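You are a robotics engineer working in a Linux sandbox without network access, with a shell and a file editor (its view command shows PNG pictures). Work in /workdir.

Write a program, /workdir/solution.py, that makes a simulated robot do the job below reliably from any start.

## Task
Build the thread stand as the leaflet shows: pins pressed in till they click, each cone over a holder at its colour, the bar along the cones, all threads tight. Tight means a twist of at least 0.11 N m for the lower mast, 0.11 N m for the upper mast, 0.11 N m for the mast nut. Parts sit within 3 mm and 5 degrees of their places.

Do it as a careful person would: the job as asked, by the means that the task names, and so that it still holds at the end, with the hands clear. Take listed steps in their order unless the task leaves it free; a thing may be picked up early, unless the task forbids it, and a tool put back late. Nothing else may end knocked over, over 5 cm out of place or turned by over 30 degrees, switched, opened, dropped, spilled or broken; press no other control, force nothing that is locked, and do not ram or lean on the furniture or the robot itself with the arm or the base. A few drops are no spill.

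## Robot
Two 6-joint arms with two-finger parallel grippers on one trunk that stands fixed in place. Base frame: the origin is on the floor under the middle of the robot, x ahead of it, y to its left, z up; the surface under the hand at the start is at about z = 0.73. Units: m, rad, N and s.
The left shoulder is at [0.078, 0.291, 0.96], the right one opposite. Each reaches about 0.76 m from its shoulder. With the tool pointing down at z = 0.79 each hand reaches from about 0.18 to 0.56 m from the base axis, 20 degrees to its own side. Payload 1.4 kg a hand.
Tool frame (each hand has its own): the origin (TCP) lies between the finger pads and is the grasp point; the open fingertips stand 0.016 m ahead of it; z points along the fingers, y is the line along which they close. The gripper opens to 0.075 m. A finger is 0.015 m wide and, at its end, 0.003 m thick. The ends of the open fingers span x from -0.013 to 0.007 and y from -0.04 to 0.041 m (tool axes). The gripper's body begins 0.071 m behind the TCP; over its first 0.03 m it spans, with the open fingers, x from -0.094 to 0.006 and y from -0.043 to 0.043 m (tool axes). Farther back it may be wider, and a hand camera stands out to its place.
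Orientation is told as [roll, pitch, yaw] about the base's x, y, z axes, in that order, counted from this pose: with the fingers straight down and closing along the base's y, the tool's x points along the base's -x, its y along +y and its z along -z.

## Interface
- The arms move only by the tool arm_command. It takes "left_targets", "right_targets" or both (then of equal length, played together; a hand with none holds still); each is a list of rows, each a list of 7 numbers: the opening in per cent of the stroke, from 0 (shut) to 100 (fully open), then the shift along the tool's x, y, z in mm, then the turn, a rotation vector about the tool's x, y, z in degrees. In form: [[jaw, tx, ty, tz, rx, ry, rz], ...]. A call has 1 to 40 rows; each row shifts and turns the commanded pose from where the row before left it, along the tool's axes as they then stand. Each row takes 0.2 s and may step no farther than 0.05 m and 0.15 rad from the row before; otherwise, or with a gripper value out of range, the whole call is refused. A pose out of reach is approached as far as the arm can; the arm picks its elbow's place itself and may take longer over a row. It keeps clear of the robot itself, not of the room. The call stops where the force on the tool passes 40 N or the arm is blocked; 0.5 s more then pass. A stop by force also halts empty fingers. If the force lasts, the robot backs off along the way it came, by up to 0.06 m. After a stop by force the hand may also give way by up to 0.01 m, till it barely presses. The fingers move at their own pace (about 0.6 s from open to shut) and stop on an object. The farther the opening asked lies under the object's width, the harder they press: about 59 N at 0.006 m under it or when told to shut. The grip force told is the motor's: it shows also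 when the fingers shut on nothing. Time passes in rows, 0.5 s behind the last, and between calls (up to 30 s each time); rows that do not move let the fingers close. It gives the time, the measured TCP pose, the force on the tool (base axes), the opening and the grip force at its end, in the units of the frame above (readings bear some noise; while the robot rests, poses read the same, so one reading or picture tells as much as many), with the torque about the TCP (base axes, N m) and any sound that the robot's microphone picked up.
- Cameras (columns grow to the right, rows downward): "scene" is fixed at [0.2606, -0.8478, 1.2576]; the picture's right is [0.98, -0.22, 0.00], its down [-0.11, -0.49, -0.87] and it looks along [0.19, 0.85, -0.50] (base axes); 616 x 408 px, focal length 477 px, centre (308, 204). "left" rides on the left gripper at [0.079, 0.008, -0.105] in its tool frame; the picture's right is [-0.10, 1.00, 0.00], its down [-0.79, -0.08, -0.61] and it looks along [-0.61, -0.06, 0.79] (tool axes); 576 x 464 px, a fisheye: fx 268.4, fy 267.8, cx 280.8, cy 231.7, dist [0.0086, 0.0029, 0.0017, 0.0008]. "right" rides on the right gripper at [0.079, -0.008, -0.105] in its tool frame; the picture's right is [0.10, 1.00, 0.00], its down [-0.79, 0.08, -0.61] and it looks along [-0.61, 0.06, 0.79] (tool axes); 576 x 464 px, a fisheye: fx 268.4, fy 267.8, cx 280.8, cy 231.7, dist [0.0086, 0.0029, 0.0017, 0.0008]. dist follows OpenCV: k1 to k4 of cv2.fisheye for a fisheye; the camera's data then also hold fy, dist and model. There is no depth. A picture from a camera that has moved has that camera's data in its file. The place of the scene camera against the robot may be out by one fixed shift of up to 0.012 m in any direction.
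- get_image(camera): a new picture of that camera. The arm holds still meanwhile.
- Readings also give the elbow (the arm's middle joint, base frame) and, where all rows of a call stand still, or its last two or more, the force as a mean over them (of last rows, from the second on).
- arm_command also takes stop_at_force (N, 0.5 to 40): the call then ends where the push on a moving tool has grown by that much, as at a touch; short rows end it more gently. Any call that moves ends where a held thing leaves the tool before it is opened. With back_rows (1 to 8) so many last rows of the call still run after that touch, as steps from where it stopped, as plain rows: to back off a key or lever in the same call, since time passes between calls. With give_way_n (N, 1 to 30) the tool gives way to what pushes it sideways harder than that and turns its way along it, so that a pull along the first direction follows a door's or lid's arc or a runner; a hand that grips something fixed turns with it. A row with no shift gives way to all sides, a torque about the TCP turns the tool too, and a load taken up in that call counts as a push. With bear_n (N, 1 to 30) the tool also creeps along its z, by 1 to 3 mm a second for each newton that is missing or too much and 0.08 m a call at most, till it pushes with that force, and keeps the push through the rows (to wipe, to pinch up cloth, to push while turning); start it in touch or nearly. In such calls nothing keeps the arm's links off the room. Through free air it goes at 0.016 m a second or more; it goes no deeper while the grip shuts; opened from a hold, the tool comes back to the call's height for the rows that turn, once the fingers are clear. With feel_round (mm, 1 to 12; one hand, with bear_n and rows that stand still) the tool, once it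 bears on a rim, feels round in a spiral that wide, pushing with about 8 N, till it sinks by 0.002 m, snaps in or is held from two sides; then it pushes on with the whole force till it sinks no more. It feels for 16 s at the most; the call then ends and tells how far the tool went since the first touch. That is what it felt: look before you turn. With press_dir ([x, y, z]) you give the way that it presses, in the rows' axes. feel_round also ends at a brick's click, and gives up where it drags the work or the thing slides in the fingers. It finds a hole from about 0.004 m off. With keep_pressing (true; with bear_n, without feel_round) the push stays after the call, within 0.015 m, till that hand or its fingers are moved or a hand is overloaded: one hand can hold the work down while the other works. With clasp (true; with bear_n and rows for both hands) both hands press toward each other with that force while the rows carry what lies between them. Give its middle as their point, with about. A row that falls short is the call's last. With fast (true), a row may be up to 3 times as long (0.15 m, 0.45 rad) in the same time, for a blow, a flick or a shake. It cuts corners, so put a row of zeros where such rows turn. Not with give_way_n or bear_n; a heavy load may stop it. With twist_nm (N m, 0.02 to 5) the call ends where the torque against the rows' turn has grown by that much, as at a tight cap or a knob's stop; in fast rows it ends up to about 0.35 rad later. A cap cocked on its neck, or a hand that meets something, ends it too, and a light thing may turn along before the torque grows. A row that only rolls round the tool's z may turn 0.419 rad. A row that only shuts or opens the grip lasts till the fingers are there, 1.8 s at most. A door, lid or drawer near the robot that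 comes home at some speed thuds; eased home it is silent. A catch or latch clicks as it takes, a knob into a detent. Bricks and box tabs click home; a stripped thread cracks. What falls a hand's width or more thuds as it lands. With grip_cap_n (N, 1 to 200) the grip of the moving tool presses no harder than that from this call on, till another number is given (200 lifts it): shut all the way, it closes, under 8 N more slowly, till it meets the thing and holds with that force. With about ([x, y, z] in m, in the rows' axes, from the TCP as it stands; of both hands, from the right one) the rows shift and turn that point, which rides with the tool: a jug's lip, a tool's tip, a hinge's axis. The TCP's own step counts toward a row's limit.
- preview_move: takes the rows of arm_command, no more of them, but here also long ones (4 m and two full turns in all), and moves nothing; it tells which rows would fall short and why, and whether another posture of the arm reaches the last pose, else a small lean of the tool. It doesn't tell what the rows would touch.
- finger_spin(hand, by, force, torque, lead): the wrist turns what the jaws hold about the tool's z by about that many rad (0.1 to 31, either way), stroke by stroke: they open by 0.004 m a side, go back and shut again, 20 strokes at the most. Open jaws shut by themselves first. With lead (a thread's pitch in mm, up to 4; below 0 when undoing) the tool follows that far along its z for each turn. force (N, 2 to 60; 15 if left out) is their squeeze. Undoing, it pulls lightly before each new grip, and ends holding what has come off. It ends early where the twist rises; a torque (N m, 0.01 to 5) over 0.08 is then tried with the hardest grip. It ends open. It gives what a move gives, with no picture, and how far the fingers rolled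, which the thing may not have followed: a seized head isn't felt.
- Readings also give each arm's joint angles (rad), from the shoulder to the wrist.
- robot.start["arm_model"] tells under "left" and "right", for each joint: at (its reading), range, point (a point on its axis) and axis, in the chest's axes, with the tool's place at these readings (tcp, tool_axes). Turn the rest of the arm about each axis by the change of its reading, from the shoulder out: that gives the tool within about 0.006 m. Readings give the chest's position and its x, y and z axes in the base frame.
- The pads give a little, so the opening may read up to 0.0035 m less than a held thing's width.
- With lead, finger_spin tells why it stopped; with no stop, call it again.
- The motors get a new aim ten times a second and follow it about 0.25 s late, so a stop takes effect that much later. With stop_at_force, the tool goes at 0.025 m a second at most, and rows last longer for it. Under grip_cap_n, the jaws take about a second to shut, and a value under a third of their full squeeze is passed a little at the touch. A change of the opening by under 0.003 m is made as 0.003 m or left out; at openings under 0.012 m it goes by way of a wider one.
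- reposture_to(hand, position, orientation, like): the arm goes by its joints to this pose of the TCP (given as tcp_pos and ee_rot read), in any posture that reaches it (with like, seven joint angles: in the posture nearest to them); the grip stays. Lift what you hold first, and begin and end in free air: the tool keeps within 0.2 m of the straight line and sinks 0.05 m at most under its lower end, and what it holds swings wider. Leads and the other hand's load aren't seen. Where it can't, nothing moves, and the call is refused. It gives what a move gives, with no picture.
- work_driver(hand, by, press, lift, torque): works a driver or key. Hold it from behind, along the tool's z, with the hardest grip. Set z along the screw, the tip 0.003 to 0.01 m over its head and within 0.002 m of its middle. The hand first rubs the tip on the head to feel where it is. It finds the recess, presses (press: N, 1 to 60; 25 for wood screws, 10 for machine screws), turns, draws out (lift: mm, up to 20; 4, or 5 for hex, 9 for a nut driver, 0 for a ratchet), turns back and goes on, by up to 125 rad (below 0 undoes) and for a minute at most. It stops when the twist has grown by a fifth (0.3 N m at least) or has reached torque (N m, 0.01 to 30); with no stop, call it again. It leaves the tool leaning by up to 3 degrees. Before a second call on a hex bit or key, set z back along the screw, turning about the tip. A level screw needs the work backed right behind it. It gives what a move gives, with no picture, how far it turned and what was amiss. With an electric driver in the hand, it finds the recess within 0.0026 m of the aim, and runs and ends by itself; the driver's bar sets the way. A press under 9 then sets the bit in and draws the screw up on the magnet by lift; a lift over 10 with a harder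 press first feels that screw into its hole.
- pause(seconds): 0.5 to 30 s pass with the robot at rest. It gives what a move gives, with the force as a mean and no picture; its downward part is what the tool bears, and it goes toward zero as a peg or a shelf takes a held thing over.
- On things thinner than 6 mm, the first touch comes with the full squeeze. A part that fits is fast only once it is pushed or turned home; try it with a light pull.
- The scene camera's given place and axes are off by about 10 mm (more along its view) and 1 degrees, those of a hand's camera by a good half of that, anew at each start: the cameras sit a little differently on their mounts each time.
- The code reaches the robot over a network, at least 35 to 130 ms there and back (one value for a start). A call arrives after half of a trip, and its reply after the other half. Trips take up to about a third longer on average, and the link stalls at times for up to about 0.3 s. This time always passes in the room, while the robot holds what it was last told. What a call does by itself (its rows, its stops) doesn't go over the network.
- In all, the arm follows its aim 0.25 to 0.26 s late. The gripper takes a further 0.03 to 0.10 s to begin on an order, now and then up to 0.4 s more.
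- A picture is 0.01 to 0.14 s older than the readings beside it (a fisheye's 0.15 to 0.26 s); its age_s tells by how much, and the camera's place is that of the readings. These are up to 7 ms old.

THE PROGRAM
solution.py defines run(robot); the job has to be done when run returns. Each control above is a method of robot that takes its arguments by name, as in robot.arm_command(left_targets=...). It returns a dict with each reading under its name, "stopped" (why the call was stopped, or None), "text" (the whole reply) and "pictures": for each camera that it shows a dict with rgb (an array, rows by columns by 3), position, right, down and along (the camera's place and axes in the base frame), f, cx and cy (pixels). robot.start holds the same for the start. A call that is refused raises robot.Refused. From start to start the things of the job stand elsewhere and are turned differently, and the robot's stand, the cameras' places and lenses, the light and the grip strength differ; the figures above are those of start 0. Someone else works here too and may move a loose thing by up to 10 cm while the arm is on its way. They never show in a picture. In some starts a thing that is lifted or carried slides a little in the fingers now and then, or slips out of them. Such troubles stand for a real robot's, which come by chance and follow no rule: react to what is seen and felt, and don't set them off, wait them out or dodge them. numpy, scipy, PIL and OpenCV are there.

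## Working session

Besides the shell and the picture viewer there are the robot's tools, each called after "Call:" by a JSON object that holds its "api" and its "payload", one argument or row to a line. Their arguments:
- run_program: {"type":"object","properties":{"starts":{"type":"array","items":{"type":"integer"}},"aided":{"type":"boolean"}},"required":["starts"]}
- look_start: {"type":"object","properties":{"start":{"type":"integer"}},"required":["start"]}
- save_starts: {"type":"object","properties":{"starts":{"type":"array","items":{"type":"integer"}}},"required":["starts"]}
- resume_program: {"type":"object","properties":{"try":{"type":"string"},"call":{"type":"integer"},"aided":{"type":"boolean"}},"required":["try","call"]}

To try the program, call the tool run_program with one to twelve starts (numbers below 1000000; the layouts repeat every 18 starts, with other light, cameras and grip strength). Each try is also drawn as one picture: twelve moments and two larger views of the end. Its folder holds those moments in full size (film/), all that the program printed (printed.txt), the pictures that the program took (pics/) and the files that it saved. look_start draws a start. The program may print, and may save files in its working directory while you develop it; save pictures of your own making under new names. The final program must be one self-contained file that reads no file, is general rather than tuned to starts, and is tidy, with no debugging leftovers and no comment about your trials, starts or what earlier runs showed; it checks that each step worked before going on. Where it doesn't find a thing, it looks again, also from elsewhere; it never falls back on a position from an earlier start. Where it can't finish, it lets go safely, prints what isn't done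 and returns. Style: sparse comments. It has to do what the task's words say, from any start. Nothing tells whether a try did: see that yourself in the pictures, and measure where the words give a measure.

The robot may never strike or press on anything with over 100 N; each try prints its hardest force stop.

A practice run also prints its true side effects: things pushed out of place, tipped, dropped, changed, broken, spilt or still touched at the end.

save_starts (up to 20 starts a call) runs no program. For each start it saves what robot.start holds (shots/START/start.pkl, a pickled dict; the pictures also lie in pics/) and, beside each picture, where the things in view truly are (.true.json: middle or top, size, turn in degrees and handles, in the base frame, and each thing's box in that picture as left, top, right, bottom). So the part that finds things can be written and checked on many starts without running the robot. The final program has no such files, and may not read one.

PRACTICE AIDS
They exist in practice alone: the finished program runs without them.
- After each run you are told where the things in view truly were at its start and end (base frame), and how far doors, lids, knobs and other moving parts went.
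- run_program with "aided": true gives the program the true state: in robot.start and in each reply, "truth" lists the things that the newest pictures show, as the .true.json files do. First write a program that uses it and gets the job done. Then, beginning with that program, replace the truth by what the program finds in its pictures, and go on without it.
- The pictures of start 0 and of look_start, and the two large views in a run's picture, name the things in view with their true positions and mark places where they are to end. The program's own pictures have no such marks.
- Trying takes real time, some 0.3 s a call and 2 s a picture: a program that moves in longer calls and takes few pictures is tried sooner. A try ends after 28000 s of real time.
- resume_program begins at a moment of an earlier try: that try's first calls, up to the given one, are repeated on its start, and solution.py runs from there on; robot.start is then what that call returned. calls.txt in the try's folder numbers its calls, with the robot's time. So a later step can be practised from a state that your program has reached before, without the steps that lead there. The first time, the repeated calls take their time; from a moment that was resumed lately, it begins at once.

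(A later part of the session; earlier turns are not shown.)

```bash
cd /workdir; cat src/10_geometry.py src/20_shapes.py
```

```text
"""Builds the thread stand: pins, masts, holders, cones, guide bar and nut."""
import math

import cv2
import numpy as np
from numpy.linalg import norm
from scipy.sparse.csgraph import dijkstra
from scipy.spatial.transform import Rotation as Rot

TABLE = 0.73
DOWN = np.diag([-1.0, 1.0, -1.0])
UP = np.array([0.0, 0.0, 1.0])
DEG = math.pi / 180


class Trouble(Exception):
    """A step did not work."""


# ---------------------------------------------------------------- geometry

def unit(v):
    return np.asarray(v, float) / max(norm(v), 1e-12)


def wrap(angle, period=2 * math.pi):
    return (angle + period / 2) % period - period / 2


def rotv(v):
    return cv2.Rodrigues(np.asarray(v, float))[0]


def pose(R=np.eye(3), p=(0, 0, 0)):
    T = np.eye(4)
    T[:3, :3], T[:3, 3] = R, p
    return T


def shift(x, y, z):
    return pose(p=(x, y, z))


def flat(x, y, yaw=0.0, z=TABLE):
    return pose(rotv([0, 0, yaw]), (x, y, z))


def inv(T):
    return pose(T[:3, :3].T, -T[:3, :3].T @ T[:3, 3])


def tf(T, X):
    return np.asarray(X) @ T[:3, :3].T + T[:3, 3]


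def twist(x):
    return pose(rotv(x[3:]), x[:3])


def untwist(T):
    return np.r_[T[:3, 3], Rot.from_matrix(T[:3, :3]).as_rotvec()]


def skew(p):
    return np.array([[0, -p[2], p[1]], [p[2], 0, -p[0]], [-p[1], p[0], 0]])


def adjoint(T):
    R = T[:3, :3]
    return np.block([[R, skew(T[:3, 3]) @ R], [np.zeros((3, 3)), R]])


def yaw_of(T):
    return math.atan2(T[1, 0], T[0, 0])


def lean_of(T):
    return math.acos(np.clip(T[2, 2], -1, 1))


def spread(*sigmas):
    return np.diag(np.square(sigmas))


def tool_pose(p, heading, tilt):
    """The fingers point down, lean by tilt towards heading, and close level."""
    return pose(rotv([0, 0, heading]) @ rotv([0, -tilt, 0]) @ DOWN, p)


class Kinematics:
    """One arm's joints as the robot's model gives them."""

    def __init__(self, model, chest):
        pick = [0, 1, 3, 4, 5, 6]
        self.q0, self.limit = np.array(model["at"])[pick], np.array(model["range"])[pick]
        self.point = np.array(model["point"])[pick] + chest
        self.axis = np.array([unit(a) for a in np.array(model["axis"])[pick]])
        self.skews = np.array([skew(a) for a in self.axis])
        self.tool = pose(Rot.from_matrix(np.array(model["tool_axes"]).T).as_matrix(), model["tcp"] + chest)
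        self.ref = np.array([0, 0, 1, 1, 1, 0]) * math.pi / 2
        T, P, A = self.chain(self.ref)
        self.foot = P[0]
        self.shoulder = np.array([P[1, 0] - P[0, 0], P[1, 2]])
        self.upper, self.fore = (P[2] - P[1])[[0, 2]], (P[3] - P[2])[[0, 2]]
        self.drop = P[3, 2] - P[4, 2]
        self.wrist = tf(inv(T), [P[5, 0], P[5, 1], P[4, 2]])
        self.sign = np.sign([A[0, 2], A[1, 1], A[2, 1], A[3, 1], A[4, 0], -A[5, 2]])

    def chain(self, q):
        """Tool pose, joint points and joint axes, for one posture or many."""
        angle = (np.asarray(q) - self.q0)[..., None, None]
        R = np.eye(3) + np.sin(angle) * self.skews + (1 - np.cos(angle)) * (self.skews @ self.skews)
        links = np.zeros(R.shape[:-2] + (4, 4))
        links[..., :3, :3], links[..., 3, 3] = R, 1
        links[..., :3, 3] = self.point - (R @ self.point[..., None])[..., 0]
        for j in range(1, 6):
            links[..., j, :, :] = links[..., j - 1, :, :] @ links[..., j, :, :]
        R = links[..., :3, :3]
        points = (R @ self.point[..., None])[..., 0] + links[..., :3, 3]
        return links[..., 5, :, :] @ self.tool, points, (R @ self.axis[..., None])[..., 0]

    def fk(self, q):
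        return self.chain(q)[0]

    def ik(self, T, margin=0.0):
        w = tf(T, self.wrist)
        az = math.atan2(w[1] - self.foot[1], w[0] - self.foot[0])
        R = rotv([0, 0, -az]) @ T[:3, :3]
        pitch = math.atan2(-R[0, 2], -R[2, 2])
        R = rotv([0, -pitch, 0]) @ R
        side, roll = math.atan2(R[1, 2], -R[2, 2]), math.atan2(R[0, 1], -R[0, 0])
        span = np.array([math.hypot(*(w - self.foot)[:2]) + self.drop * math.sin(pitch),
                         w[2] + self.drop * math.cos(pitch)]) - self.shoulder
        a, b, c = math.hypot(*self.upper), math.hypot(*self.fore), math.hypot(*span)
        if not 0.1 < c < (a + b) * math.cos(2 * margin):
            return None
        lean = math.atan2(*span)
        up = lean - math.acos((a * a + c * c - b * b) / (2 * a * c)) - math.atan2(*self.upper)
        fore = lean + math.acos((b * b + c * c - a * a) / (2 * b * c)) - math.atan2(*self.fore)
        q = self.ref + self.sign * [az, up, fore - up, pitch - fore, side, roll]
        return q if np.all((q > self.limit[:, 0] + margin) & (q < self.limit[:, 1] - margin)) else None


# ---------------------------------------------------------------- the parts
# An edge sample is a row: point, tangent, and the colour step from the right to the left of the tangent
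# as a camera sees it (zero where it may be any step).

DARK, LIGHT, ANY = (-1, -1, -1), (1, 1, 1), (0, 0, 0)
COLOURS = ("brown", "blue", "black", "red")
LABEL_STEP = {"brown": (0.1, -0.5, -0.8), "blue": (-0.7, -0.1, 0.7), "black": DARK, "red": (0.3, -0.7, -0.65)}
PLATE, BOSS, AXIS_Y = 0.019, 0.027, 0.007
STATIONS = (-0.145, -0.065, 0.065, 0.145)


def line(a, b, pitch, step=ANY):
    a, b = np.array(a, float), np.array(b, float)
    n = max(2, int(norm(b - a) / pitch))
    return np.c_[a + (np.arange(n)[:, None] + 0.5) / n * (b - a), np.tile(np.r_[unit(b - a), step], (n, 1))]


def ring(centre, r, n, step=ANY):
    a = (np.arange(n) + 0.5) * 2 * math.pi / n
    out = np.c_[np.cos(a), np.sin(a), 0 * a]
    return np.c_[centre + r * out, np.cross(UP, out), np.tile(step, (n, 1))]


def corners(x0, x1, y0, y1, z):
    return np.array([(x0, y0, z), (x1, y0, z), (x1, y1, z), (x0, y1, z)])


class Lathe:
    """A turned part, given by its outline as (radius, height) in mm, and the bore in its top."""

    def __init__(self, outline, step=ANY, bore=0.0, rims=()):
        self.outline, self.step, self.bore, self.rims = np.array(outline) / 1000, step, bore / 1000, rims
        self.radius, self.height = self.outline.max(0)
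        spans = [(a, b) for a, b in zip(self.outline, self.outline[1:]) if b[1] - a[1] > 0.002]
        self.solids, self.slices, balls = [], [], []
        for a, b in spans:
            cuts = np.linspace(a, b, int((b[1] - a[1]) / 0.03) + 2)
            for lo, hi in zip(cuts, cuts[1:]):
                self.solids.append((0, 0, 0, 0, max(lo[0], hi[0]), lo[1], hi[1]))
                self.slices.append(np.vstack([ring((0, 0, z), r, 12)[:, :3] for r, z in (lo, hi)]))
            for r, z in np.linspace(a, b, int((b[1] - a[1]) / 0.012) + 2):
                rim = ring((0, 0, z), r - 0.004, 8)[:, :3] if r > 0.005 else [(0, 0, z)]
                balls += [(*p[:2], np.clip(z, 0.004, self.height - 0.004), 0.004) for p in rim]
        self.balls = np.array(balls)

    def radius_at(self, z):
        return float(np.interp(z, self.outline[:, 1], self.outline[:, 0]))

    def hides(self, X, eye):
        along = np.geomspace(0.0015, 0.12, 20)[:, None, None]
        P = X + along * (eye - X) / norm(eye - X, axis=1, keepdims=True)
        r = np.interp(P[..., 2], self.outline[:, 1], self.outline[:, 0], left=0, right=0)
        return (np.hypot(P[..., 0], P[..., 1]) < r - 0.0002).any(0)

    def edges(self, eye):
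        rho, phi = math.hypot(eye[0], eye[1]), math.atan2(eye[1], eye[0])
        found = []
        for (r0, z0), (r1, z1) in zip(self.outline, self.outline[1:]):
            if z1 - z0 < 0.004:
                continue
            c = (r0 + (r1 - r0) / (z1 - z0) * (eye[2] - z0)) / max(rho, 1e-6)
            for side in (1, -1) if abs(c) < 0.98 else ():
                a = phi + side * math.acos(c)
                ends = [(r * math.cos(a), r * math.sin(a), z) for r, z in ((r0, z0), (r1, z1))]
                found.append(line(*ends[::side], 0.003, self.step))
        for r, z in np.array(self.rims).reshape(-1, 2) / 1000:
            found.append(ring((0, 0, z), r, int(np.clip(r * 2000, 12, 36))))
        if self.bore and eye[2] > self.height + 0.1 * rho:
            found.append(ring((0, 0, self.height), self.bore, 16, DARK))
        E = np.vstack(found)
        return E[~self.hides(E[:, :3], eye)]


class Block:
    """A box that stands on its frame's origin."""

    def __init__(self, length, width, low, high):
        self.x, self.y, self.low, self.height = length / 2, width / 2, low, high
        self.radius = math.hypot(self.x, self.y)
        self.solids = [(0, 0, self.x, self.y, 0, 0, high)]
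        cuts = np.linspace(-self.x, self.x, int(length / 0.04) + 2)
        self.slices = [np.vstack([corners(a, b, -self.y, self.y, z) for z in (low, high)])
                       for a, b in zip(cuts, cuts[1:])]
        r = high / 2
        self.balls = np.array([(x, y, r, r) for x in np.linspace(r - self.x, self.x - r, int(length / 0.015))
                               for y in (r - self.y, self.y - r)])

    def sides(self, eye):
        """The four top edges, and whether the side face under each is in view."""
        top = corners(-self.x, self.x, -self.y, self.y, self.height)
        seen = (eye[1] < -self.y, eye[0] > self.x, eye[1] > self.y, eye[0] < -self.x)
        return zip(top, np.roll(top, -1, 0), seen)


class Tinted(Block):
    """A yellow or wooden block, with holes along its top."""

    def __init__(self, length, width, height, holes=()):
        super().__init__(length, width, 0, height)
        self.holes = holes

    def edges(self, eye):
        step, found = (0.5, 0.2, -0.8), []
        for a, b, seen in self.sides(eye):
            if eye[2] > self.height:
                found.append(line(a, b, 0.006, LIGHT if seen else step))
            elif seen:
                found.append(line(b, a, 0.006, step))
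            if seen:
                found.append(line(a * (1, 1, 0), b * (1, 1, 0), 0.006, step))
        if eye[2] > self.height + 0.02:
            found += [ring((x, 0, self.height), r, 10, DARK) for x, r in self.holes]
        return np.vstack(found)


class Base(Block):
    def __init__(self):
        super().__init__(0.39, 0.11, 0.004, PLATE)
        self.solids += [(0, AXIS_Y, 0, 0, 0.013, 0, BOSS), (0, AXIS_Y, 0, 0, 0.004, 0, BOSS + 0.012)]
        self.order, self.filled = None, set()

    def edges(self, eye):
        found = [line(a, b, 0.007, LIGHT if seen else DARK) for a, b, seen in self.sides(eye)]
        for k, x in enumerate(STATIONS):
            if k not in self.filled:
                found.append(ring((x, AXIS_Y, PLATE), 0.004, 12, DARK))
            label = corners(x - 0.025, x + 0.025, -0.051, -0.033, PLATE)
            step = LABEL_STEP[self.order[k]] if self.order else ANY
            found += [line(a, b, 0.004, step) for a, b in zip(label, np.roll(label, -1, 0))]
        return np.vstack(found)


PIN = Lathe([(3.2, 0), (3.9, 0.8), (3.9, 79.2), (3.2, 80)], rims=[(3.6, 0.4), (3.6, 79.6)])
LOWER = Lathe([(8.6, 0), (8.6, 110), (4, 110.1), (4, 122)], rims=[(8.6, 0), (8.4, 110), (3.7, 122)])
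UPPER = Lathe([(8.6, 0), (8.6, 90), (4, 90.1), (4, 116)], rims=[(8.6, 0), (8.4, 90), (3.7, 116)])
HOLDER = Lathe([(22, 0), (21.5, 8), (15.5, 37)], LIGHT, bore=4.6, rims=[(22, 0), (15.5, 37)])
CONE = Lathe([(26, 0), (26, 8), (28.8, 9), (20.5, 93), (12.7, 99), (12, 110)], bore=9.5,
             rims=[(26, 0), (28.8, 9), (20.5, 93), (12.7, 99), (12, 110)])
NUT = Lathe([(13, 0), (13, 22), (12, 24)], DARK, rims=[(13, 0), (12.5, 23.5)])
BAR = Tinted(0.316, 0.018, 0.012, [(0, 0.0045)] + [(x, 0.0028) for x in STATIONS])
PIN_RACK = Tinted(0.18, 0.04, 0.03)
MAST_RACK = Tinted(0.11, 0.04, 0.016)


class Thing:
    def __init__(self, name, shape, T):
        self.name, self.shape, self.T = name, shape, T
        self.done = False

    @property
    def p(self):
        return self.T[:3, 3]


class Solids:
    """Distances from points to a set of things."""

    def __init__(self, things):
        rows = [(inv(t.T), s) for t in things for s in t.shape.solids]
        self.frames = np.array([T[:3] for T, _ in rows])
        self.size = np.array([s for _, s in rows], float)

    def distance(self, X):
        P = (X @ self.frames[:, :, :3].reshape(-1, 3).T).reshape(X.shape[:-1] + (-1, 3)) + self.frames[:, :, 3]
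        cx, cy, hx, hy, r, z0, z1 = self.size.T
        dx, dy = np.abs(P[..., 0] - cx) - hx, np.abs(P[..., 1] - cy) - hy
        side = np.hypot(np.maximum(dx, 0), np.maximum(dy, 0)) + np.minimum(np.maximum(dx, dy), 0) - r
        cap = np.maximum(z0 - P[..., 2], P[..., 2] - z1)
        return (np.hypot(np.maximum(side, 0), np.maximum(cap, 0)) + np.minimum(np.maximum(side, cap), 0)).min(-1)


# The finger in slices from its tip back: z, front x, back x, thickness.
FINGER = np.array([(16, 7, 2, 2.5), (8, 7, -7, 4.5), (0, 7, -13, 6), (-10, 7, -20, 8), (-25, 7, -33, 14),
                   (-40, 7, -52, 21), (-52, 7, -94, 25), (-71, 7, -94, 25)]) / 1000


def finger_slices(width):
    cuts = [[corners(back, front, side * width / 2, side * (width / 2 + thick), z)
             for z, front, back, thick in FINGER] for side in (1, -1)]
    body = [np.vstack([corners(-0.094, 0.008, y, y + 0.03, z) for z in (-0.062, -0.13)])
            for y in (-0.06, -0.03, 0, 0.03)]
    return [np.vstack(pair) for side in cuts for pair in zip(side, side[1:])] + body


def hand_balls(width, camera):
    fingers = [(3, 13.5, 2.5), (3, 7, 3), (-4, 6, 3), (3, -2, 4), (-9, -3, 4), (1, -14, 5), (-16, -14, 5),
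               (-1, -28, 8), (-26, -28, 8), (-5, -45, 12), (-27, -45, 12), (-50, -49, 12),
               (-6, -63, 13), (-32, -63, 13), (-57, -63, 13), (-82, -63, 13)]
    balls = [(x, side * (width * 500 + r), z, r) for x, z, r in fingers for side in (1, -1)]
    balls += [(x, y, -87, 17) for x in (-9, -44, -79) for y in (-30, 0, 30)]
    balls += [(-44, 0, -125, 42), (-44, 0, -165, 45), (20, 0, -122, 12), (50, 0, -118, 12)]
    return np.vstack([np.array(balls) / 1000, np.r_[tf(camera, (0, 0, -0.01)), 0.022]])
```

```bash
cd /workdir; cat src/30_vision.py
```

```text
# ---------------------------------------------------------------- seeing

class View:
    """A hand camera's picture; T is where the camera is held to be."""

    def __init__(self, picture):
        self.rgb = picture["rgb"]
        self.f, self.c = np.array([picture["f"], picture["fy"]]), np.array([picture["cx"], picture["cy"]])
        self.k = picture["dist"]
        axes = np.array([picture["right"], picture["down"], picture["along"]]).T
        self.T = pose(Rot.from_matrix(axes).as_matrix(), picture["position"])
        rows, cols = np.indices(self.rgb.shape[:2])
        self.inside = np.hypot(cols - self.c[0], rows - self.c[1]) < 280
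        self.inside[:3] = self.inside[-3:] = self.inside[:, :3] = self.inside[:, -3:] = False
        gain = 170 / max(np.percentile(self.rgb[self.inside], 90), 30)
        self.img = cv2.GaussianBlur(self.rgb.astype(np.float32) * np.float32(gain), (0, 0), 0.6)
        self.covers, self.slopes = [], {}

    def pixels(self, X):
        r = np.hypot(X[..., 0], X[..., 1]) + 1e-12
        t = np.arctan2(r, X[..., 2])
        bent = t * (1 + np.polyval(np.r_[self.k[::-1], 0], np.minimum(t * t, 2.0)))
        return X[..., :2] * (bent / r)[..., None] * self.f + self.c

    def project(self, X):
        return self.pixels(tf(inv(self.T), X))

    def rays(self, uv):
        m = (np.asarray(uv, float) - self.c) / self.f
        bent = t = norm(m, axis=-1, keepdims=True) + 1e-12
        for _ in range(4):
            t = bent / (1 + np.polyval(np.r_[self.k[::-1], 0], t * t))
        return np.concatenate([m / bent * np.sin(t), np.cos(t)], -1) @ self.T[:3, :3].T

    @staticmethod
    def sample(image, uv, how=cv2.INTER_LINEAR):
        grid = uv.astype(np.float32).reshape(-1, uv.shape[-2], 2)
        return cv2.remap(image, grid, None, how).reshape(uv.shape[:-1] + image.shape[2:])

    def cover(self, owner, T, slices):
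        """Notes what a thing hides of the picture."""
        for X in slices:
            X = tf(inv(self.T) @ T, X)
            uv = self.pixels(X)
            if X[:, 2].min() > -0.02 and np.ptp(uv, axis=0).max() < 500:
                hull = cv2.convexHull(np.round(uv).astype(np.int32))
                self.covers.append((norm(X.mean(0)) if owner != "hand" else norm(X, axis=1).min(), owner, hull))
        self.covers.sort(key=lambda c: -c[0])

    def depth(self, but=()):
        out = np.full(self.inside.shape, 9.0, np.float32)
        for distance, owner, hull in self.covers:
            if owner not in but:
                cv2.fillConvexPoly(out, hull, distance)
        return np.where(self.inside, cv2.erode(out, np.ones((5, 5), np.uint8)), 0).astype(np.float32)

    def slope(self, blur):
        if blur not in self.slopes:
            soft = cv2.GaussianBlur(self.img, (0, 0), blur)
            self.slopes[blur] = [cv2.Sobel(soft, cv2.CV_32F, *d, ksize=1) * (0.6 + 0.7 * blur)
                                 for d in ((1, 0), (0, 1))]
        return self.slopes[blur]


class Sight:
    """A shape's edges as one view should show them at the pose T."""

    def __init__(self, view, depth, shape, T):
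        self.view = view
        C = inv(view.T) @ T
        E = shape.edges(inv(C)[:3, 3])
        X = tf(C, E[:, :3])
        uv = view.pixels(X)
        free = view.sample(depth, uv, cv2.INTER_NEAREST) > norm(X, axis=1)
        self.share = free.mean()
        self.E, X, self.uv = E[free], X[free], uv[free]
        tangent = view.pixels(X + 1e-4 * self.E[:, 3:6] @ C[:3, :3].T) - self.uv
        self.tangent = tangent / (norm(tangent, axis=1, keepdims=True) + 1e-12)
        self.normal = self.tangent[:, ::-1] * (1, -1)
        D = np.stack([(view.pixels(X + 1e-5 * C[:3, k]) - self.uv) / 1e-5 for k in range(3)], -1)
        self.flow = np.concatenate([D, np.cross(self.E[:, None, :3], D)], -1)
        self.J = np.einsum("nk,nkj->nj", self.normal, self.flow)
        self.signed = self.E[:, 6:].any(1)
        self.step = (self.E[:, 6:] / (norm(self.E[:, 6:], axis=1, keepdims=True) + 1e-9)).astype(np.float32)

    def strength(self, G):
        return np.where(self.signed, np.maximum((G * self.step).sum(-1), 0), norm(G, axis=-1))

    def scores(self, moves, blur):
        """How well the picture bears out each small move of the shape."""
        uv = self.uv + (moves @ self.flow.reshape(-1, 6).T).reshape(len(moves), -1, 2)
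        gx, gy = (self.view.sample(g, uv) for g in self.view.slope(blur))
        n = self.normal.astype(np.float32)
        across = self.strength(gx * n[:, :1] + gy * n[:, 1:])
        along = norm(gx * n[:, 1:] - gy * n[:, :1], axis=-1)
        s = np.maximum(across - 0.7 * along, 0)
        return (s / (s + 12)).sum(1)

    def offsets(self, reach):
        """The way to the likeliest edge along each normal, in pixels, and its weight."""
        s = np.arange(-reach - 1, reach + 1.01, 0.5)
        P = sum(self.view.sample(self.view.img, self.uv + s[:, None, None] * self.normal + k * self.tangent)
                for k in (-1, 0, 1)) / 3
        S, s = self.strength(P[2:] - P[:-2]), s[1:-1]
        peaks = np.where((S[1:-1] >= S[:-2]) & (S[1:-1] > S[2:]), S[1:-1], 0)
        k = (np.minimum(peaks, 30) * np.exp(-0.5 * (s[1:-1, None] / (0.6 * reach)) ** 2)).argmax(0) + 1
        i = np.arange(len(k))
        a, b, c = S[k - 1, i], S[k, i], S[k + 1, i]
        return s[k] + 0.25 * np.clip((a - c) / (a - 2 * b + c - 1e-9), -1, 1), np.clip((peaks[k - 1, i] - 3) / 9, 0, 1)


class Fit:
    """The pose of a shape that best explains some views, from a guess T with the covariance cov (own axes)."""

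    def __init__(self, views, shape, T, cov, but=(), search=True):
        self.views, self.shape = [(v, v.depth(but)) for v in views], shape
        self.guess, self.prior = T, np.linalg.inv(cov)
        self.T, self.info, self.score, self.count, self.share = T, np.zeros((6, 6)), 0.0, 0, 0.0
        starts = self.search(cov) if search else [T]
        results = [self.refine(start) for start in starts]
        if results:
            _, self.T, self.info, self.score, self.count, self.share = max(results, key=lambda r: r[0])

    def sights(self, T):
        return [s for s in (Sight(v, depth, self.shape, T) for v, depth in self.views) if len(s.E) > 5]

    def search(self, cov):
        rng = np.random.default_rng(0)
        sights = self.sights(self.guess)
        if not sights:
            return []
        root = np.linalg.cholesky(cov)
        flow = np.vstack([s.J for s in sights]) @ root
        size, axes = np.linalg.eigh(flow.T @ flow / len(flow))
        size = np.sqrt(np.maximum(size, 1e-9))
        draws = rng.normal(size=(int(np.clip(150 * np.prod(np.maximum(size / 1.5, 1)), 200, 2500)), 6)) * 1.2
        grain = float(np.clip(np.prod(np.maximum(4 * size, 1.5)) ** (1 / 6) / 2, 1, 3))
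        for blur in (round(grain), 1, 1):
            value = sum(s.scores(draws @ axes.T @ root.T, blur) for s in sights) - 0.5 * (draws ** 2).sum(1)
            best = []
            for k in np.argsort(-value)[:200]:
                if all(norm((draws[k] - other) * size) > 2.0 for other in best):
                    best.append(draws[k])
                if len(best) == 5:
                    break
            jitter = rng.normal(size=(60, 6)) * np.minimum(0.8 * blur / size, 0.5) * (np.arange(60) > 0)[:, None]
            draws = np.vstack([b + jitter for b in best])
        return [self.guess @ twist(root @ axes @ b) for b in best[:3]]

    def refine(self, T):
        info, score, count, share, merit = np.zeros((6, 6)), 0.0, 0, 0.0, -np.inf
        for reach in (4, 3, 2, 2):
            sights = self.sights(T)
            if not sights:
                break
            J = np.vstack([s.J for s in sights])
            offset, weight = np.hstack([s.offsets(reach) for s in sights])
            off, move, sigma = untwist(inv(self.guess) @ T), np.zeros(6), 0.25 * reach
            for _ in range(4):
                w = weight / (1 + ((offset - J @ move) / sigma) ** 2) ** 2 / (2 * sigma) ** 2
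                info = J.T @ (w[:, None] * J)
                move = np.linalg.solve(info + self.prior, J.T @ (w * offset) - self.prior @ off)
            T = T @ twist(move)
            hits = (weight * np.exp(-0.5 * ((offset - J @ move) / 0.7) ** 2)).sum()
            score, count, share = hits / len(J), len(J), max(s.share for s in sights)
            merit = hits - 0.3 * count - 0.5 * (off + move) @ self.prior @ (off + move)
        return merit, T, info, score, count, share

    @property
    def cov(self):
        return np.linalg.inv(self.info + self.prior)


def camera_doubt(view, T, metres, radians):
    """What the doubt about a camera's pose means for a thing at T, in that thing's axes."""
    A = adjoint(inv(T) @ view.T)
    return A @ spread(*[metres] * 3, *[radians] * 3) @ A.T


def fingertips(views):
    """The two open fingertips in a camera's picture, from pictures with changing backgrounds."""
    grey = np.percentile([v.img.mean(-1) for v in views], 75, axis=0).astype(np.float32)
    cx, cy = views[0].c.astype(int)
    dark = np.percentile(grey[cy + 40:cy + 90, cx - 130:cx + 130], 15)
    light = np.percentile(grey[cy - 100:cy - 70, cx - 100:cx + 100], 40)
    fine = cv2.resize(grey, None, fx=4, fy=4, interpolation=cv2.INTER_CUBIC)
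    tips = []
    for x0, x1 in ((cx - 125, cx), (cx + 10, cx + 135)):
        window = fine[4 * (cy - 70):4 * (cy + 30), 4 * x0:4 * x1]
        level = (dark + light) / 2
        for _ in range(2):
            _, parts = cv2.connectedComponents((window < level).astype(np.uint8))
            rows, cols = np.nonzero(parts == np.bincount(np.r_[0, parts[-1][parts[-1] > 0]]).argmax())
            top, middle = rows.min(), cols[rows < rows.min() + 12].mean()
            level = (dark + np.median(window[max(top - 24, 0):top + 1, max(int(middle) - 20, 0):int(middle) + 20])) / 2
        tips.append((x0 + (middle - 1.5) / 4, cy - 70 + (top - 2) / 4))
    return np.array(tips)
```

```bash
cd /workdir; cat src/40_arm.py
```

```text
# ---------------------------------------------------------------- the arms

STROKE = 0.075
STIFFNESS = np.array([80, 80, 80, 10, 10, 10])
APEX = np.array([(0.0036, -0.0404, 0.016), (0.0036, 0.0404, 0.016)])


class Calibration:
    """Where a hand and its camera truly are, given the joint readings."""
    # joint offsets, sag under gravity, play of the first two joints, arm's foot, flange, camera
    SIGMA = np.r_[[0.015] * 3, [0.035] * 3, 0.0005, 0.001, 0.002, 0.0005, 0.002, [0.003] * 3, [0.015] * 3,
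                  [0.0006] * 3, [0.004] * 3, [0.005] * 3, [0.009] * 3]
    MEAN = np.r_[[0] * 6, 0.0005, 0.001, 0.001, 0.002, 0.005, [0] * 18]

    def __init__(self, kin, lens, mount):
        self.kin, self.lens, self.nominal, self.tips = kin, lens, mount, None
        self.set(self.MEAN)

    def set(self, x):
        self.x = x
        self.foot = shift(*self.kin.foot) @ twist(x[11:17]) @ shift(*-self.kin.foot)
        self.flange, self.mount = twist(x[17:23]), self.nominal @ twist(x[23:29])

    def terms(self, q, way):
        """How the first eleven parameters turn each joint."""
        T, P, A = self.kin.chain(q)
        weights = [(1.5, (P[1] + P[2]) / 2), (1.0, (P[2] + P[3]) / 2), (1.55, (P[4] + T[:3, 3]) * 0.5)]
        load = [sum(9.81 * m * (A[j, 1] * (c - P[j])[0] - A[j, 0] * (c - P[j])[1]) for m, c in weights[j - 1:])
                for j in (1, 2, 3)]
        M = np.eye(6, 11)
        M[[1, 2, 3], [6, 7, 8]] = load
        M[0, 9], M[1, 10] = -way, math.tanh(load[0] / 0.3)
        return M

    def tool(self, q, way=0.0):
        return self.foot @ self.kin.fk(q + self.terms(q, way) @ self.x[:11]) @ self.flange

    def camera(self, q, way):
        """The camera's pose, and how it moves with the parameters (a twist in the base frame)."""
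        M = self.terms(q, way)
        T, P, A = self.kin.chain(q + M @ self.x[:11])
        T = self.foot @ T @ self.flange
        J = np.hstack([np.vstack([np.cross(P, A).T, A.T]) @ M, adjoint(shift(*self.kin.foot)),
                       adjoint(T), adjoint(T @ self.mount)])
        return T @ self.mount, J


def calibrate(arms, sightings):
    """Fits the arms' errors to their fingertips and to sightings of the base; those of a group saw it in one place."""
    groups = sorted({s.group for s in sightings})
    places = {s.group: s.view.T @ s.seen for s in sightings}
    places = {g: flat(*T[:2, 3], yaw_of(T)) for g, T in places.items()}
    n = len(Calibration.SIGMA)
    for _ in range(8):
        size = n * len(arms) + 3 * len(groups)
        H, b = np.eye(size), np.zeros(size)
        for k, arm in enumerate(arms):
            cal, own = arm.cal, np.arange(n) + n * k
            H[own, own] = cal.SIGMA ** -2
            b[own] = (cal.MEAN - cal.x) / cal.SIGMA ** 2
            if cal.tips is not None:
                pixels = [cal.lens.pixels(tf(inv(cal.mount @ twist(d)), APEX)).ravel()
                          for d in np.vstack([np.zeros(6), 1e-5 * np.eye(6)])]
                J = (np.array(pixels[1:]) - pixels[0]).T / 1e-5
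                H[np.ix_(own[23:], own[23:])] += J.T @ J / 0.5 ** 2
                b[own[23:]] += J.T @ (cal.tips.ravel() - pixels[0]) / 0.5 ** 2
        for s in sightings:
            arm, B = s.view.arm, places[s.group]
            camera, J = arm.cal.camera(s.view.q, s.view.way)
            r = untwist(inv(s.seen) @ inv(camera) @ B)
            J = np.hstack([adjoint(inv(B)) @ J, -np.eye(6)[:, [0, 1, 5]]])
            own = np.r_[np.arange(n) + n * arms.index(arm), np.arange(3) + n * len(arms) + 3 * groups.index(s.group)]
            s.misfit = r @ s.weight @ r
            W = s.weight / (1 + s.misfit / 20)
            H[np.ix_(own, own)] += J.T @ W @ J
            b[own] += J.T @ W @ r
        step = np.linalg.solve(H, b)
        for k, arm in enumerate(arms):
            arm.cal.set(arm.cal.x + step[n * k:n * k + n])
        for g, move in zip(groups, step[n * len(arms):].reshape(-1, 3)):
            places[g] = places[g] @ flat(*move, z=0)
    return places


class Sighting:
    """Where the base lay in one picture."""

    def __init__(self, view, fit, group):
        self.view, self.seen, self.group, self.misfit = view, inv(view.T) @ fit.T, group, 0.0
        cov = 2 * np.linalg.inv(fit.info + np.eye(6)) + camera_doubt(view, fit.T, 0.0006, 0.002)
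        self.weight = np.linalg.inv(cov)


class Arm:
    def __init__(self, robot, name):
        start = robot.start
        self.robot, self.name = robot, name
        self.kin = Kinematics(start["arm_model"][name], np.array(start["chest position"]))
        self.q, self.way = self.kin.q0, 0.0
        self.read(start)
        lens = View(start["pictures"][name])
        self.cal = Calibration(self.kin, lens, inv(self.reading) @ lens.T)
        self.command, self.jaw = self.reading, STROKE
        self.lag = np.array([[4, 10, 8, 6, 8, 7], [-4, -11, -7, -8, -7, -6]]) / 1000
        self.held, self.grip = None, None

    def read(self, reply):
        def get(key):
            return np.array(reply[f"{self.name}_{key}"])
        self.reading = pose(Rot.from_euler("xyz", get("ee_rot")).as_matrix() @ DOWN, get("tcp_pos"))
        q, coarse = self.kin.ik(self.reading), get("joint angles")[[0, 1, 3, 4, 5, 6]]
        if q is None or np.abs(q - coarse).max() > 0.01:
            q = coarse
        self.way = float(np.clip(self.way + (q[0] - self.q[0]) / 0.002, -1, 1))
        self.q, self.force, self.moment = q, get("contact_force"), get("moment")
        self.width, self.squeeze = float(get("grip_width")), float(get("grip_force"))
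        self.text, self.stopped = reply["text"], reply["stopped"]

    @property
    def T(self):
        return self.cal.tool(self.q, self.way)

    def view(self, picture):
        view = View(picture)
        view.arm, view.q, view.way, view.width = self, self.q, self.way, self.width
        self.pose_view(view)
        return view

    def pose_view(self, view):
        view.T = self.cal.tool(view.q, view.way) @ self.cal.mount

    def balls(self, Q, width=None, load=True):
        """Spheres that fill the arm, the hand and what it holds, for some postures."""
        Q = np.atleast_2d(Q)
        T, P, _ = self.kin.chain(Q + self.cal.terms(Q[len(Q) // 2], 0) @ self.cal.x[:11])
        hand = hand_balls(self.width if width is None else width, self.cal.mount)
        if self.held and load:
            hand = np.vstack([hand, np.c_[tf(self.grip, self.held.shape.balls[:, :3]), self.held.shape.balls[:, 3]]])
        links = [(P[:, j] + s * (P[:, j + 1] - P[:, j]))[:, None] for j, parts in ((1, 4), (2, 6), (3, 2))
                 for s in np.arange(1, parts + 1) / parts]
        X = np.concatenate([*links, hand[:, :3] @ T[:, :3, :3].transpose(0, 2, 1) + T[:, None, :3, 3]], 1)
        return tf(self.cal.foot, X), np.r_[[0.045] * len(links), hand[:, 3]]

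    def solve(self, T, margin=0.03):
        """The joint readings at which the hand truly has the pose T."""
        aim = T
        for _ in range(3):
            q = self.kin.ik(aim)
            if q is None:
                if aim is not T:
                    return None
                aim = self.reading @ inv(self.T) @ T
                continue
            aim = T @ inv(self.cal.tool(q, self.way)) @ self.kin.fk(q)
        return self.kin.ik(aim, margin)

    def play(self, poses, jaws=None, **options):
        """Commands these poses, a row each. Tells whether all rows ran."""
        jaws = [self.jaw] * len(poses) if jaws is None else jaws
        for first in range(0, len(poses), 40):
            rows = []
            for T, jaw in zip(poses[first:first + 40], jaws[first:first + 40]):
                step = untwist(inv(self.command) @ T)
                rows.append([float(np.clip(jaw / STROKE * 100, 0, 100)), *map(float, step[:3] * 1000),
                             *map(float, step[3:] / DEG)])
                self.command, self.jaw = T, jaw
            self.read(self.robot.arm_command(**{self.name + "_targets": rows}, **options))
            if self.stopped or "out of reach" in self.text:
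                self.command = self.reading
                return False
        return True

    def steps(self, waypoints, pace):
        """Postures from the present one through the waypoints, close enough for a row each."""
        path = [self.q]
        for q in waypoints:
            T = self.kin.fk(np.linspace(path[-1], q, 9))
            moves = np.array([untwist(inv(a) @ b) for a, b in zip(T, T[1:])])
            size = max(norm(moves[:, :3], axis=1).max() / pace, norm(moves[:, 3:], axis=1).max() / min(0.11, 5 * pace))
            path += list(np.linspace(path[-1], q, int(8 * size) + 2)[1:])

    def lead(self, path, slack=0.002):
        """The commands for a path: each joint that has to move is led by what friction holds it back."""
        rest = self.lag.mean(0)
        commands, way = [], np.zeros(6)
        for k in range(1, len(path)):
            ahead = path[min(k + 1, len(path) - 1)] - path[k - 1]
            far = np.abs(path[-1] - path[0]) + np.ptp(path, axis=0) > 2 * slack
            way = np.where(far & (np.abs(ahead) > 1e-4), np.sign(ahead), way)
            commands.append(path[k] + np.where(way > 0, self.lag[0], np.where(way < 0, self.lag[1], rest)))
        return np.clip(commands, self.kin.limit[:, 0] + 0.005, self.kin.limit[:, 1] - 0.005), way

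    def rows_to(self, commands):
        poses = [self.command]
        for T in self.kin.fk(commands):
            step = untwist(inv(poses[-1]) @ T)
            n = int(max(norm(step[:3]) / 0.049, norm(step[3:]) / 0.148)) + 1
            poses += [poses[-1] @ twist(step * k / n) for k in range(1, n)] + [T]
        return poses[1:]

    def follow(self, waypoints, pace=0.035, learn=True, **options):
        path = self.steps(waypoints, pace)
        commands, way = self.lead(path)
        poses = self.rows_to(commands)
        ran = self.play(poses + poses[-1:], **options)
        if ran and learn:
            lag = commands[-1] - self.q
            for side, sign in enumerate((1, -1)):
                seen = (way == sign) & (np.abs(self.q - path[0]) > 0.002)
                stuck = (way == sign) & ~seen
                self.lag[side] += np.where(seen, 0.5 * (lag - self.lag[side]), np.where(stuck, 0.0015 * sign, 0))
        return ran

    def slide(self, T, pace=0.012, **options):
        """Moves the hand in a straight line."""
        start = self.T
        step = untwist(inv(start) @ T)
        n = int(max(norm(step[:3]) / 0.02, norm(step[3:]) / 0.1)) + 1
        path = [self.solve(start @ twist(step * k / n), 0.01) for k in range(1, n + 1)]
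        if any(q is None for q in path):
            raise Trouble("a move is out of reach")
        return self.follow(path, pace, **options)

    def settle(self, T, tolerance=0.001, point=(0, 0, 0), tries=6, upright=0.4):
        """Nudges the joints till a point of the tool is where the pose T puts it; height counts less."""
        goal, scale = tf(T, point), np.array([1, 1, upright, 0.06, 0.06, 0.04])
        for attempt in range(tries + 1):
            now = self.T
            error = np.r_[goal - tf(now, point), untwist(T @ inv(now))[3:]] * scale
            if norm(error) < tolerance or attempt == tries:
                break
            _, P, A = self.kin.chain(self.q)
            J = np.vstack([np.cross(A, tf(now, point) - P).T, A.T]) * scale[:, None]
            best = (np.inf, None)
            for mask in range(1, 64):
                use = np.array([mask >> j & 1 for j in range(6)], bool)
                dq = np.zeros(6)
                dq[use] = np.linalg.lstsq(J[:, use], error, rcond=None)[0]
                cost = norm(error - J @ dq) ** 2 + norm(J[:, use] * 0.0025) ** 2
                if cost < best[0] and np.abs(dq[use]).min() > 0.002 and np.abs(dq).max() < 0.15:
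                    best = (cost, dq)
            if best[1] is None or not self.follow([self.q + best[1]]):
                break
        return norm(error)

    def strain(self, q, point, force, torque=0.0):
        """How far the commands have to lie beyond q for a point of the tool to push down and twist so hard."""
        T, P, A = self.kin.chain(q)
        return (np.cross(A, tf(T, point) - P)[:, 2] * -force + A[:, 2] * torque) / STIFFNESS

    def bear(self, T, point, force, rows=3):
        """Pushes straight down at the pose T without the soft joints giving way sideways."""
        q = self.solve(T, 0.01)
        goal = q + self.lag.mean(0) + self.strain(q, point, force)
        start = self.kin.ik(self.command)
        return self.play(self.rows_to([*np.linspace(goal if start is None else start, goal, rows + 1)[1:], goal]))

    def relax(self):
        """Takes the lead off the joints, so that the hand pushes nowhere."""
        self.play(self.rows_to([self.q + self.lag.mean(0)]))

    def set_jaw(self, width, **options):
        self.play([self.command] * 2, [width] * 2, **options)
```

```bash
cd /workdir; cat src/50_plan.py src/60_job.py
```

```text
# ---------------------------------------------------------------- keeping clear

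CHEST = [Thing("slab", Block(0.335, 0.87, 0, 0.14), flat(0, 0)), Thing("pole", Block(0.12, 0.08, 0, 0.7), flat(0, 0))]
REACH = np.array([0.5, 0.45, 0.4, 0.22, 0.18, 0.1])


class Room:
    """What one arm has to keep clear of."""

    def __init__(self, arm, other, things, width=None, load=True):
        self.arm, self.width, self.load = arm, width, load
        self.solids = Solids(CHEST + [t for t in things if t is not arm.held and (not other or t is not other.held)])
        self.other = other.balls(other.q) if other else None

    def clearance(self, Q):
        X, r = self.arm.balls(Q, self.width, self.load)
        gap = X[..., 2] - TABLE
        low = (gap < 0.34) | (X[..., 0] < 0.15)
        gap[low] = np.minimum(gap[low], self.solids.distance(X[low]))
        own = np.concatenate([X[:, :3], np.tile(self.arm.kin.foot + np.outer([0, 0.04], UP), (len(X), 1, 1))], 1)
        gap[:, 12:] = np.minimum(gap[:, 12:], norm(X[:, 12:, None] - own[:, None], axis=-1).min(-1) - 0.055)
        if self.other:
            Y, s = self.other[0][0], self.other[1]
            apart = np.sqrt(np.maximum((X ** 2).sum(-1)[..., None] + (Y ** 2).sum(-1) - 2 * X @ Y.T, 0))
            gap = np.minimum(gap, (apart - s).min(-1) - 0.03)
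        return (gap - r).min(-1)

    def bearing(self, p):
        return math.atan2(p[1] - self.arm.kin.foot[1], p[0] - self.arm.kin.foot[0])

    def above(self, q):
        """Some postures that lift the hand from where q has it."""
        T = self.arm.kin.fk(q)
        out = unit(T[:3, 3] * (1, 1, 0) - self.arm.kin.foot * (1, 1, 0))
        for rise, back in ((0.03, 0), (0.07, 0), (0.13, 0), (0.2, 0.03), (0.03, 0.06), (0.1, 0.08), (0.2, 0.12)):
            for tip in (0, 0.15, 0.3, 0.5):
                lifted = self.arm.kin.ik(pose(rotv(np.cross(out, UP) * tip) @ T[:3, :3],
                                              T[:3, 3] + rise * UP - back * out), 0.05)
                if lifted is not None:
                    yield lifted
                    break

    def route(self, goal, margin=0.025):
        """Waypoints to a posture, or None."""
        kin, rng = self.arm.kin, np.random.default_rng(1)
        ends = np.array([self.arm.q, goal])
        tips, given = kin.fk(ends)[:, :3, 3], self.clearance(ends) - 0.002

        def free(a, b):
            Q = np.linspace(a, b, int(np.abs(a - b) @ REACH / 0.012) + 2)
            away = norm(kin.fk(Q)[:, None, :3, 3] - tips, axis=-1)
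            need = np.minimum((given + 0.12 * away).min(1), margin)
            return all(np.all(self.clearance(Q[k::4]) >= need[k::4]) for k in range(min(4, len(Q))))

        if free(*ends):
            return [goal]
        nodes = [*ends, *self.above(ends[0]), *self.above(goal)]
        for _ in range(40):
            p = tips[0] + rng.random() * (tips[1] - tips[0]) + rng.normal(0, 0.07, 3)
            p[2] = rng.uniform(0.95, 1.2)
            q = kin.ik(tool_pose(p, self.bearing(p) + rng.normal(0, 0.4), rng.uniform(0.2, 1.1)), 0.05)
            nodes += [] if q is None else [q]
        nodes = np.array(nodes)
        nodes = nodes[(np.arange(len(nodes)) < 2) | (self.clearance(nodes) > min(given.min(), margin))]
        cost, checked = np.abs(nodes[:, None] - nodes) @ REACH + 0.1, {(0, 1): False}
        cost[0, 1] = cost[1, 0] = 0
        for _ in range(150):
            before = dijkstra(cost, indices=0, return_predecessors=True)[1]
            if before[1] < 0:
                return None
            path = [1]
            while path[0]:
                path.insert(0, before[path[0]])
            for a, b in zip(path, path[1:]):
                if (a, b) not in checked:
                    checked[a, b] = checked[b, a] = free(nodes[a], nodes[b])
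                if not checked[a, b]:
                    cost[a, b] = cost[b, a] = 0
                    break
            else:
                return list(nodes[path[1:]])
        return None


# ---------------------------------------------------------------- moving and looking

def raised(T, dz):
    return shift(0, 0, dz) @ T


class Worker:
    def __init__(self, robot):
        self.robot = robot
        self.arms = self.left, self.right = Arm(robot, "left"), Arm(robot, "right")
        self.things, self.sightings, self.base = [], [], None

    def other(self, arm):
        return self.right if arm is self.left else self.left

    def room(self, arm, but=(), alone=False, **hand):
        return Room(arm, None if alone else self.other(arm), [t for t in self.things if t not in but], **hand)

    def go(self, arm, q, but=()):
        route = self.room(arm, but).route(q)
        if route is None:
            raise Trouble(f"the {arm.name} hand has no free way")
        if not arm.follow(route, 0.025 if arm.held else 0.04):
            raise Trouble(f"the {arm.name} arm was stopped on its way")

    def rest(self, arm):
        side = np.sign(arm.kin.foot[1])
        q = arm.solve(tool_pose((0.33, 0.42 * side, 1.03), 0.35 * side, 0.3))
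        if np.abs(q - arm.q).max() > 0.1:
            self.go(arm, q)

    def look(self, arm):
        view = arm.view(self.robot.get_image(camera=arm.name)["pictures"][arm.name])
        self.cover(view)
        return view

    def cover(self, view):
        view.covers = []
        for arm in self.arms:
            view.cover("hand", arm.T, finger_slices(arm.width))
            if arm.held:
                arm.held.T = arm.T @ arm.grip
        for thing in self.things:
            view.cover(thing, thing.T, thing.shape.slices)

    def refit(self, thing, view, slack=0.003, turn=0.02, doubt=1.0):
        """Fits a standing thing near where it is held to be."""
        cov = spread(slack, slack, 0.0002, 0.001, 0.001, turn) + camera_doubt(view, thing.T, 0.001 * doubt, 0.004 * doubt)
        return Fit([view], thing.shape, thing.T, cov, but=[thing])

    def calibration_looks(self, arm, count, floor):
        """Postures with the base in view that tell most about the arm's errors."""
        rng, room, found = np.random.default_rng(2), self.room(arm), []
        for _ in range(500):
            aim = tf(self.base.T, (rng.uniform(-0.1, 0.1), rng.uniform(-0.04, 0.04), PLATE))
            T = tool_pose(aim, room.bearing(aim) + rng.uniform(-1.4, 1.4), rng.uniform(0, 0.8))
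            T = T @ twist([0, 0, 0, rng.uniform(-0.25, 0.25), 0, 0])
            ray = T[:3, :3] @ (-0.4, 0, 0.92)
            T[:3, 3] = aim - ray * (floor + rng.uniform(0, 0.1) - aim[2]) / max(-ray[2], 0.45)
            q = arm.solve(T, 0.1) if ray[2] < -0.45 else None
            if q is not None and room.clearance(q)[0] > 0.04 and arm.balls(q)[0][0, :, 2].min() > floor - 0.02:
                camera, J = arm.cal.camera(q, 0)
                found.append((q, np.diag([1000] * 3 + [300] * 3) @ adjoint(inv(camera)) @ J))
        H, chosen = np.diag(Calibration.SIGMA ** -2), []
        for _ in range(min(count, len(found))):
            cov = np.linalg.inv(H)
            q, J = found.pop(int(np.argmax([np.linalg.det(np.eye(6) + J @ cov @ J.T) for _, J in found])))
            H += J.T @ J
            chosen.append(q)
        while chosen:
            yield chosen.pop(int(np.argmin(np.abs(np.array(chosen) - arm.q) @ REACH)))

    def calibrate(self, count, floor, group, doubt):
        for arm in self.arms:
            self.rest(self.other(arm))
            views = []
            for q in self.calibration_looks(arm, count, floor):
                self.go(arm, q)
                views.append(self.look(arm))
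                fit = self.refit(self.base, views[-1], 0.004, doubt=doubt)
                views[-1].slopes = {}
                if fit.score > 0.5 and fit.count > 100:
                    self.sightings.append(Sighting(views[-1], fit, group))
            if arm.cal.tips is None:
                arm.cal.tips = fingertips(views)
            self.base.T = calibrate(self.arms, self.sightings)[group]


class Handler(Worker):
    def headings(self, arm, p, tilt, rise, room, choices=None):
        """The best way to hold the hand at p and over it, with its merit."""
        best, bearing = (-np.inf, None), room.bearing(p)
        for heading in bearing + np.arange(-90, 91, 15) * DEG if choices is None else choices:
            T = tool_pose(p, heading, tilt)
            ends = [arm.solve(raised(T, dz), 0.07) for dz in (0, rise)]
            if ends[0] is None or ends[1] is None:
                continue
            gap = room.clearance(np.linspace(*ends, int(rise / 0.02) + 2)).min()
            merit = min(gap, 0.012) / 0.012 - 0.15 * abs(wrap(heading - bearing)) - max(0.7 - ends[1][2], 0)
            if gap > 0.001 and merit > best[0]:
                best = (merit, T)
        return best

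    def close_in(self, arm, thing, T, rise):
        """Brings the open fingers round a standing thing; T is the hand's pose by the thing's place so far."""
        offset = shift(*-thing.p) @ T
        self.go(arm, arm.solve(raised(T, rise)))
        for dz in (rise, 0):
            if dz == 0:
                arm.slide(shift(*thing.p) @ offset)
            view = self.look(arm)
            fit = self.refit(thing, view)
            print(thing.name, untwist(inv(thing.T) @ fit.T) * MM, fit.score, fit.count)
            thing.T = flat(*fit.T[:2, 3], yaw_of(fit.T), fit.T[2, 3])
        arm.settle(shift(*thing.p) @ offset, 0.0012)
```

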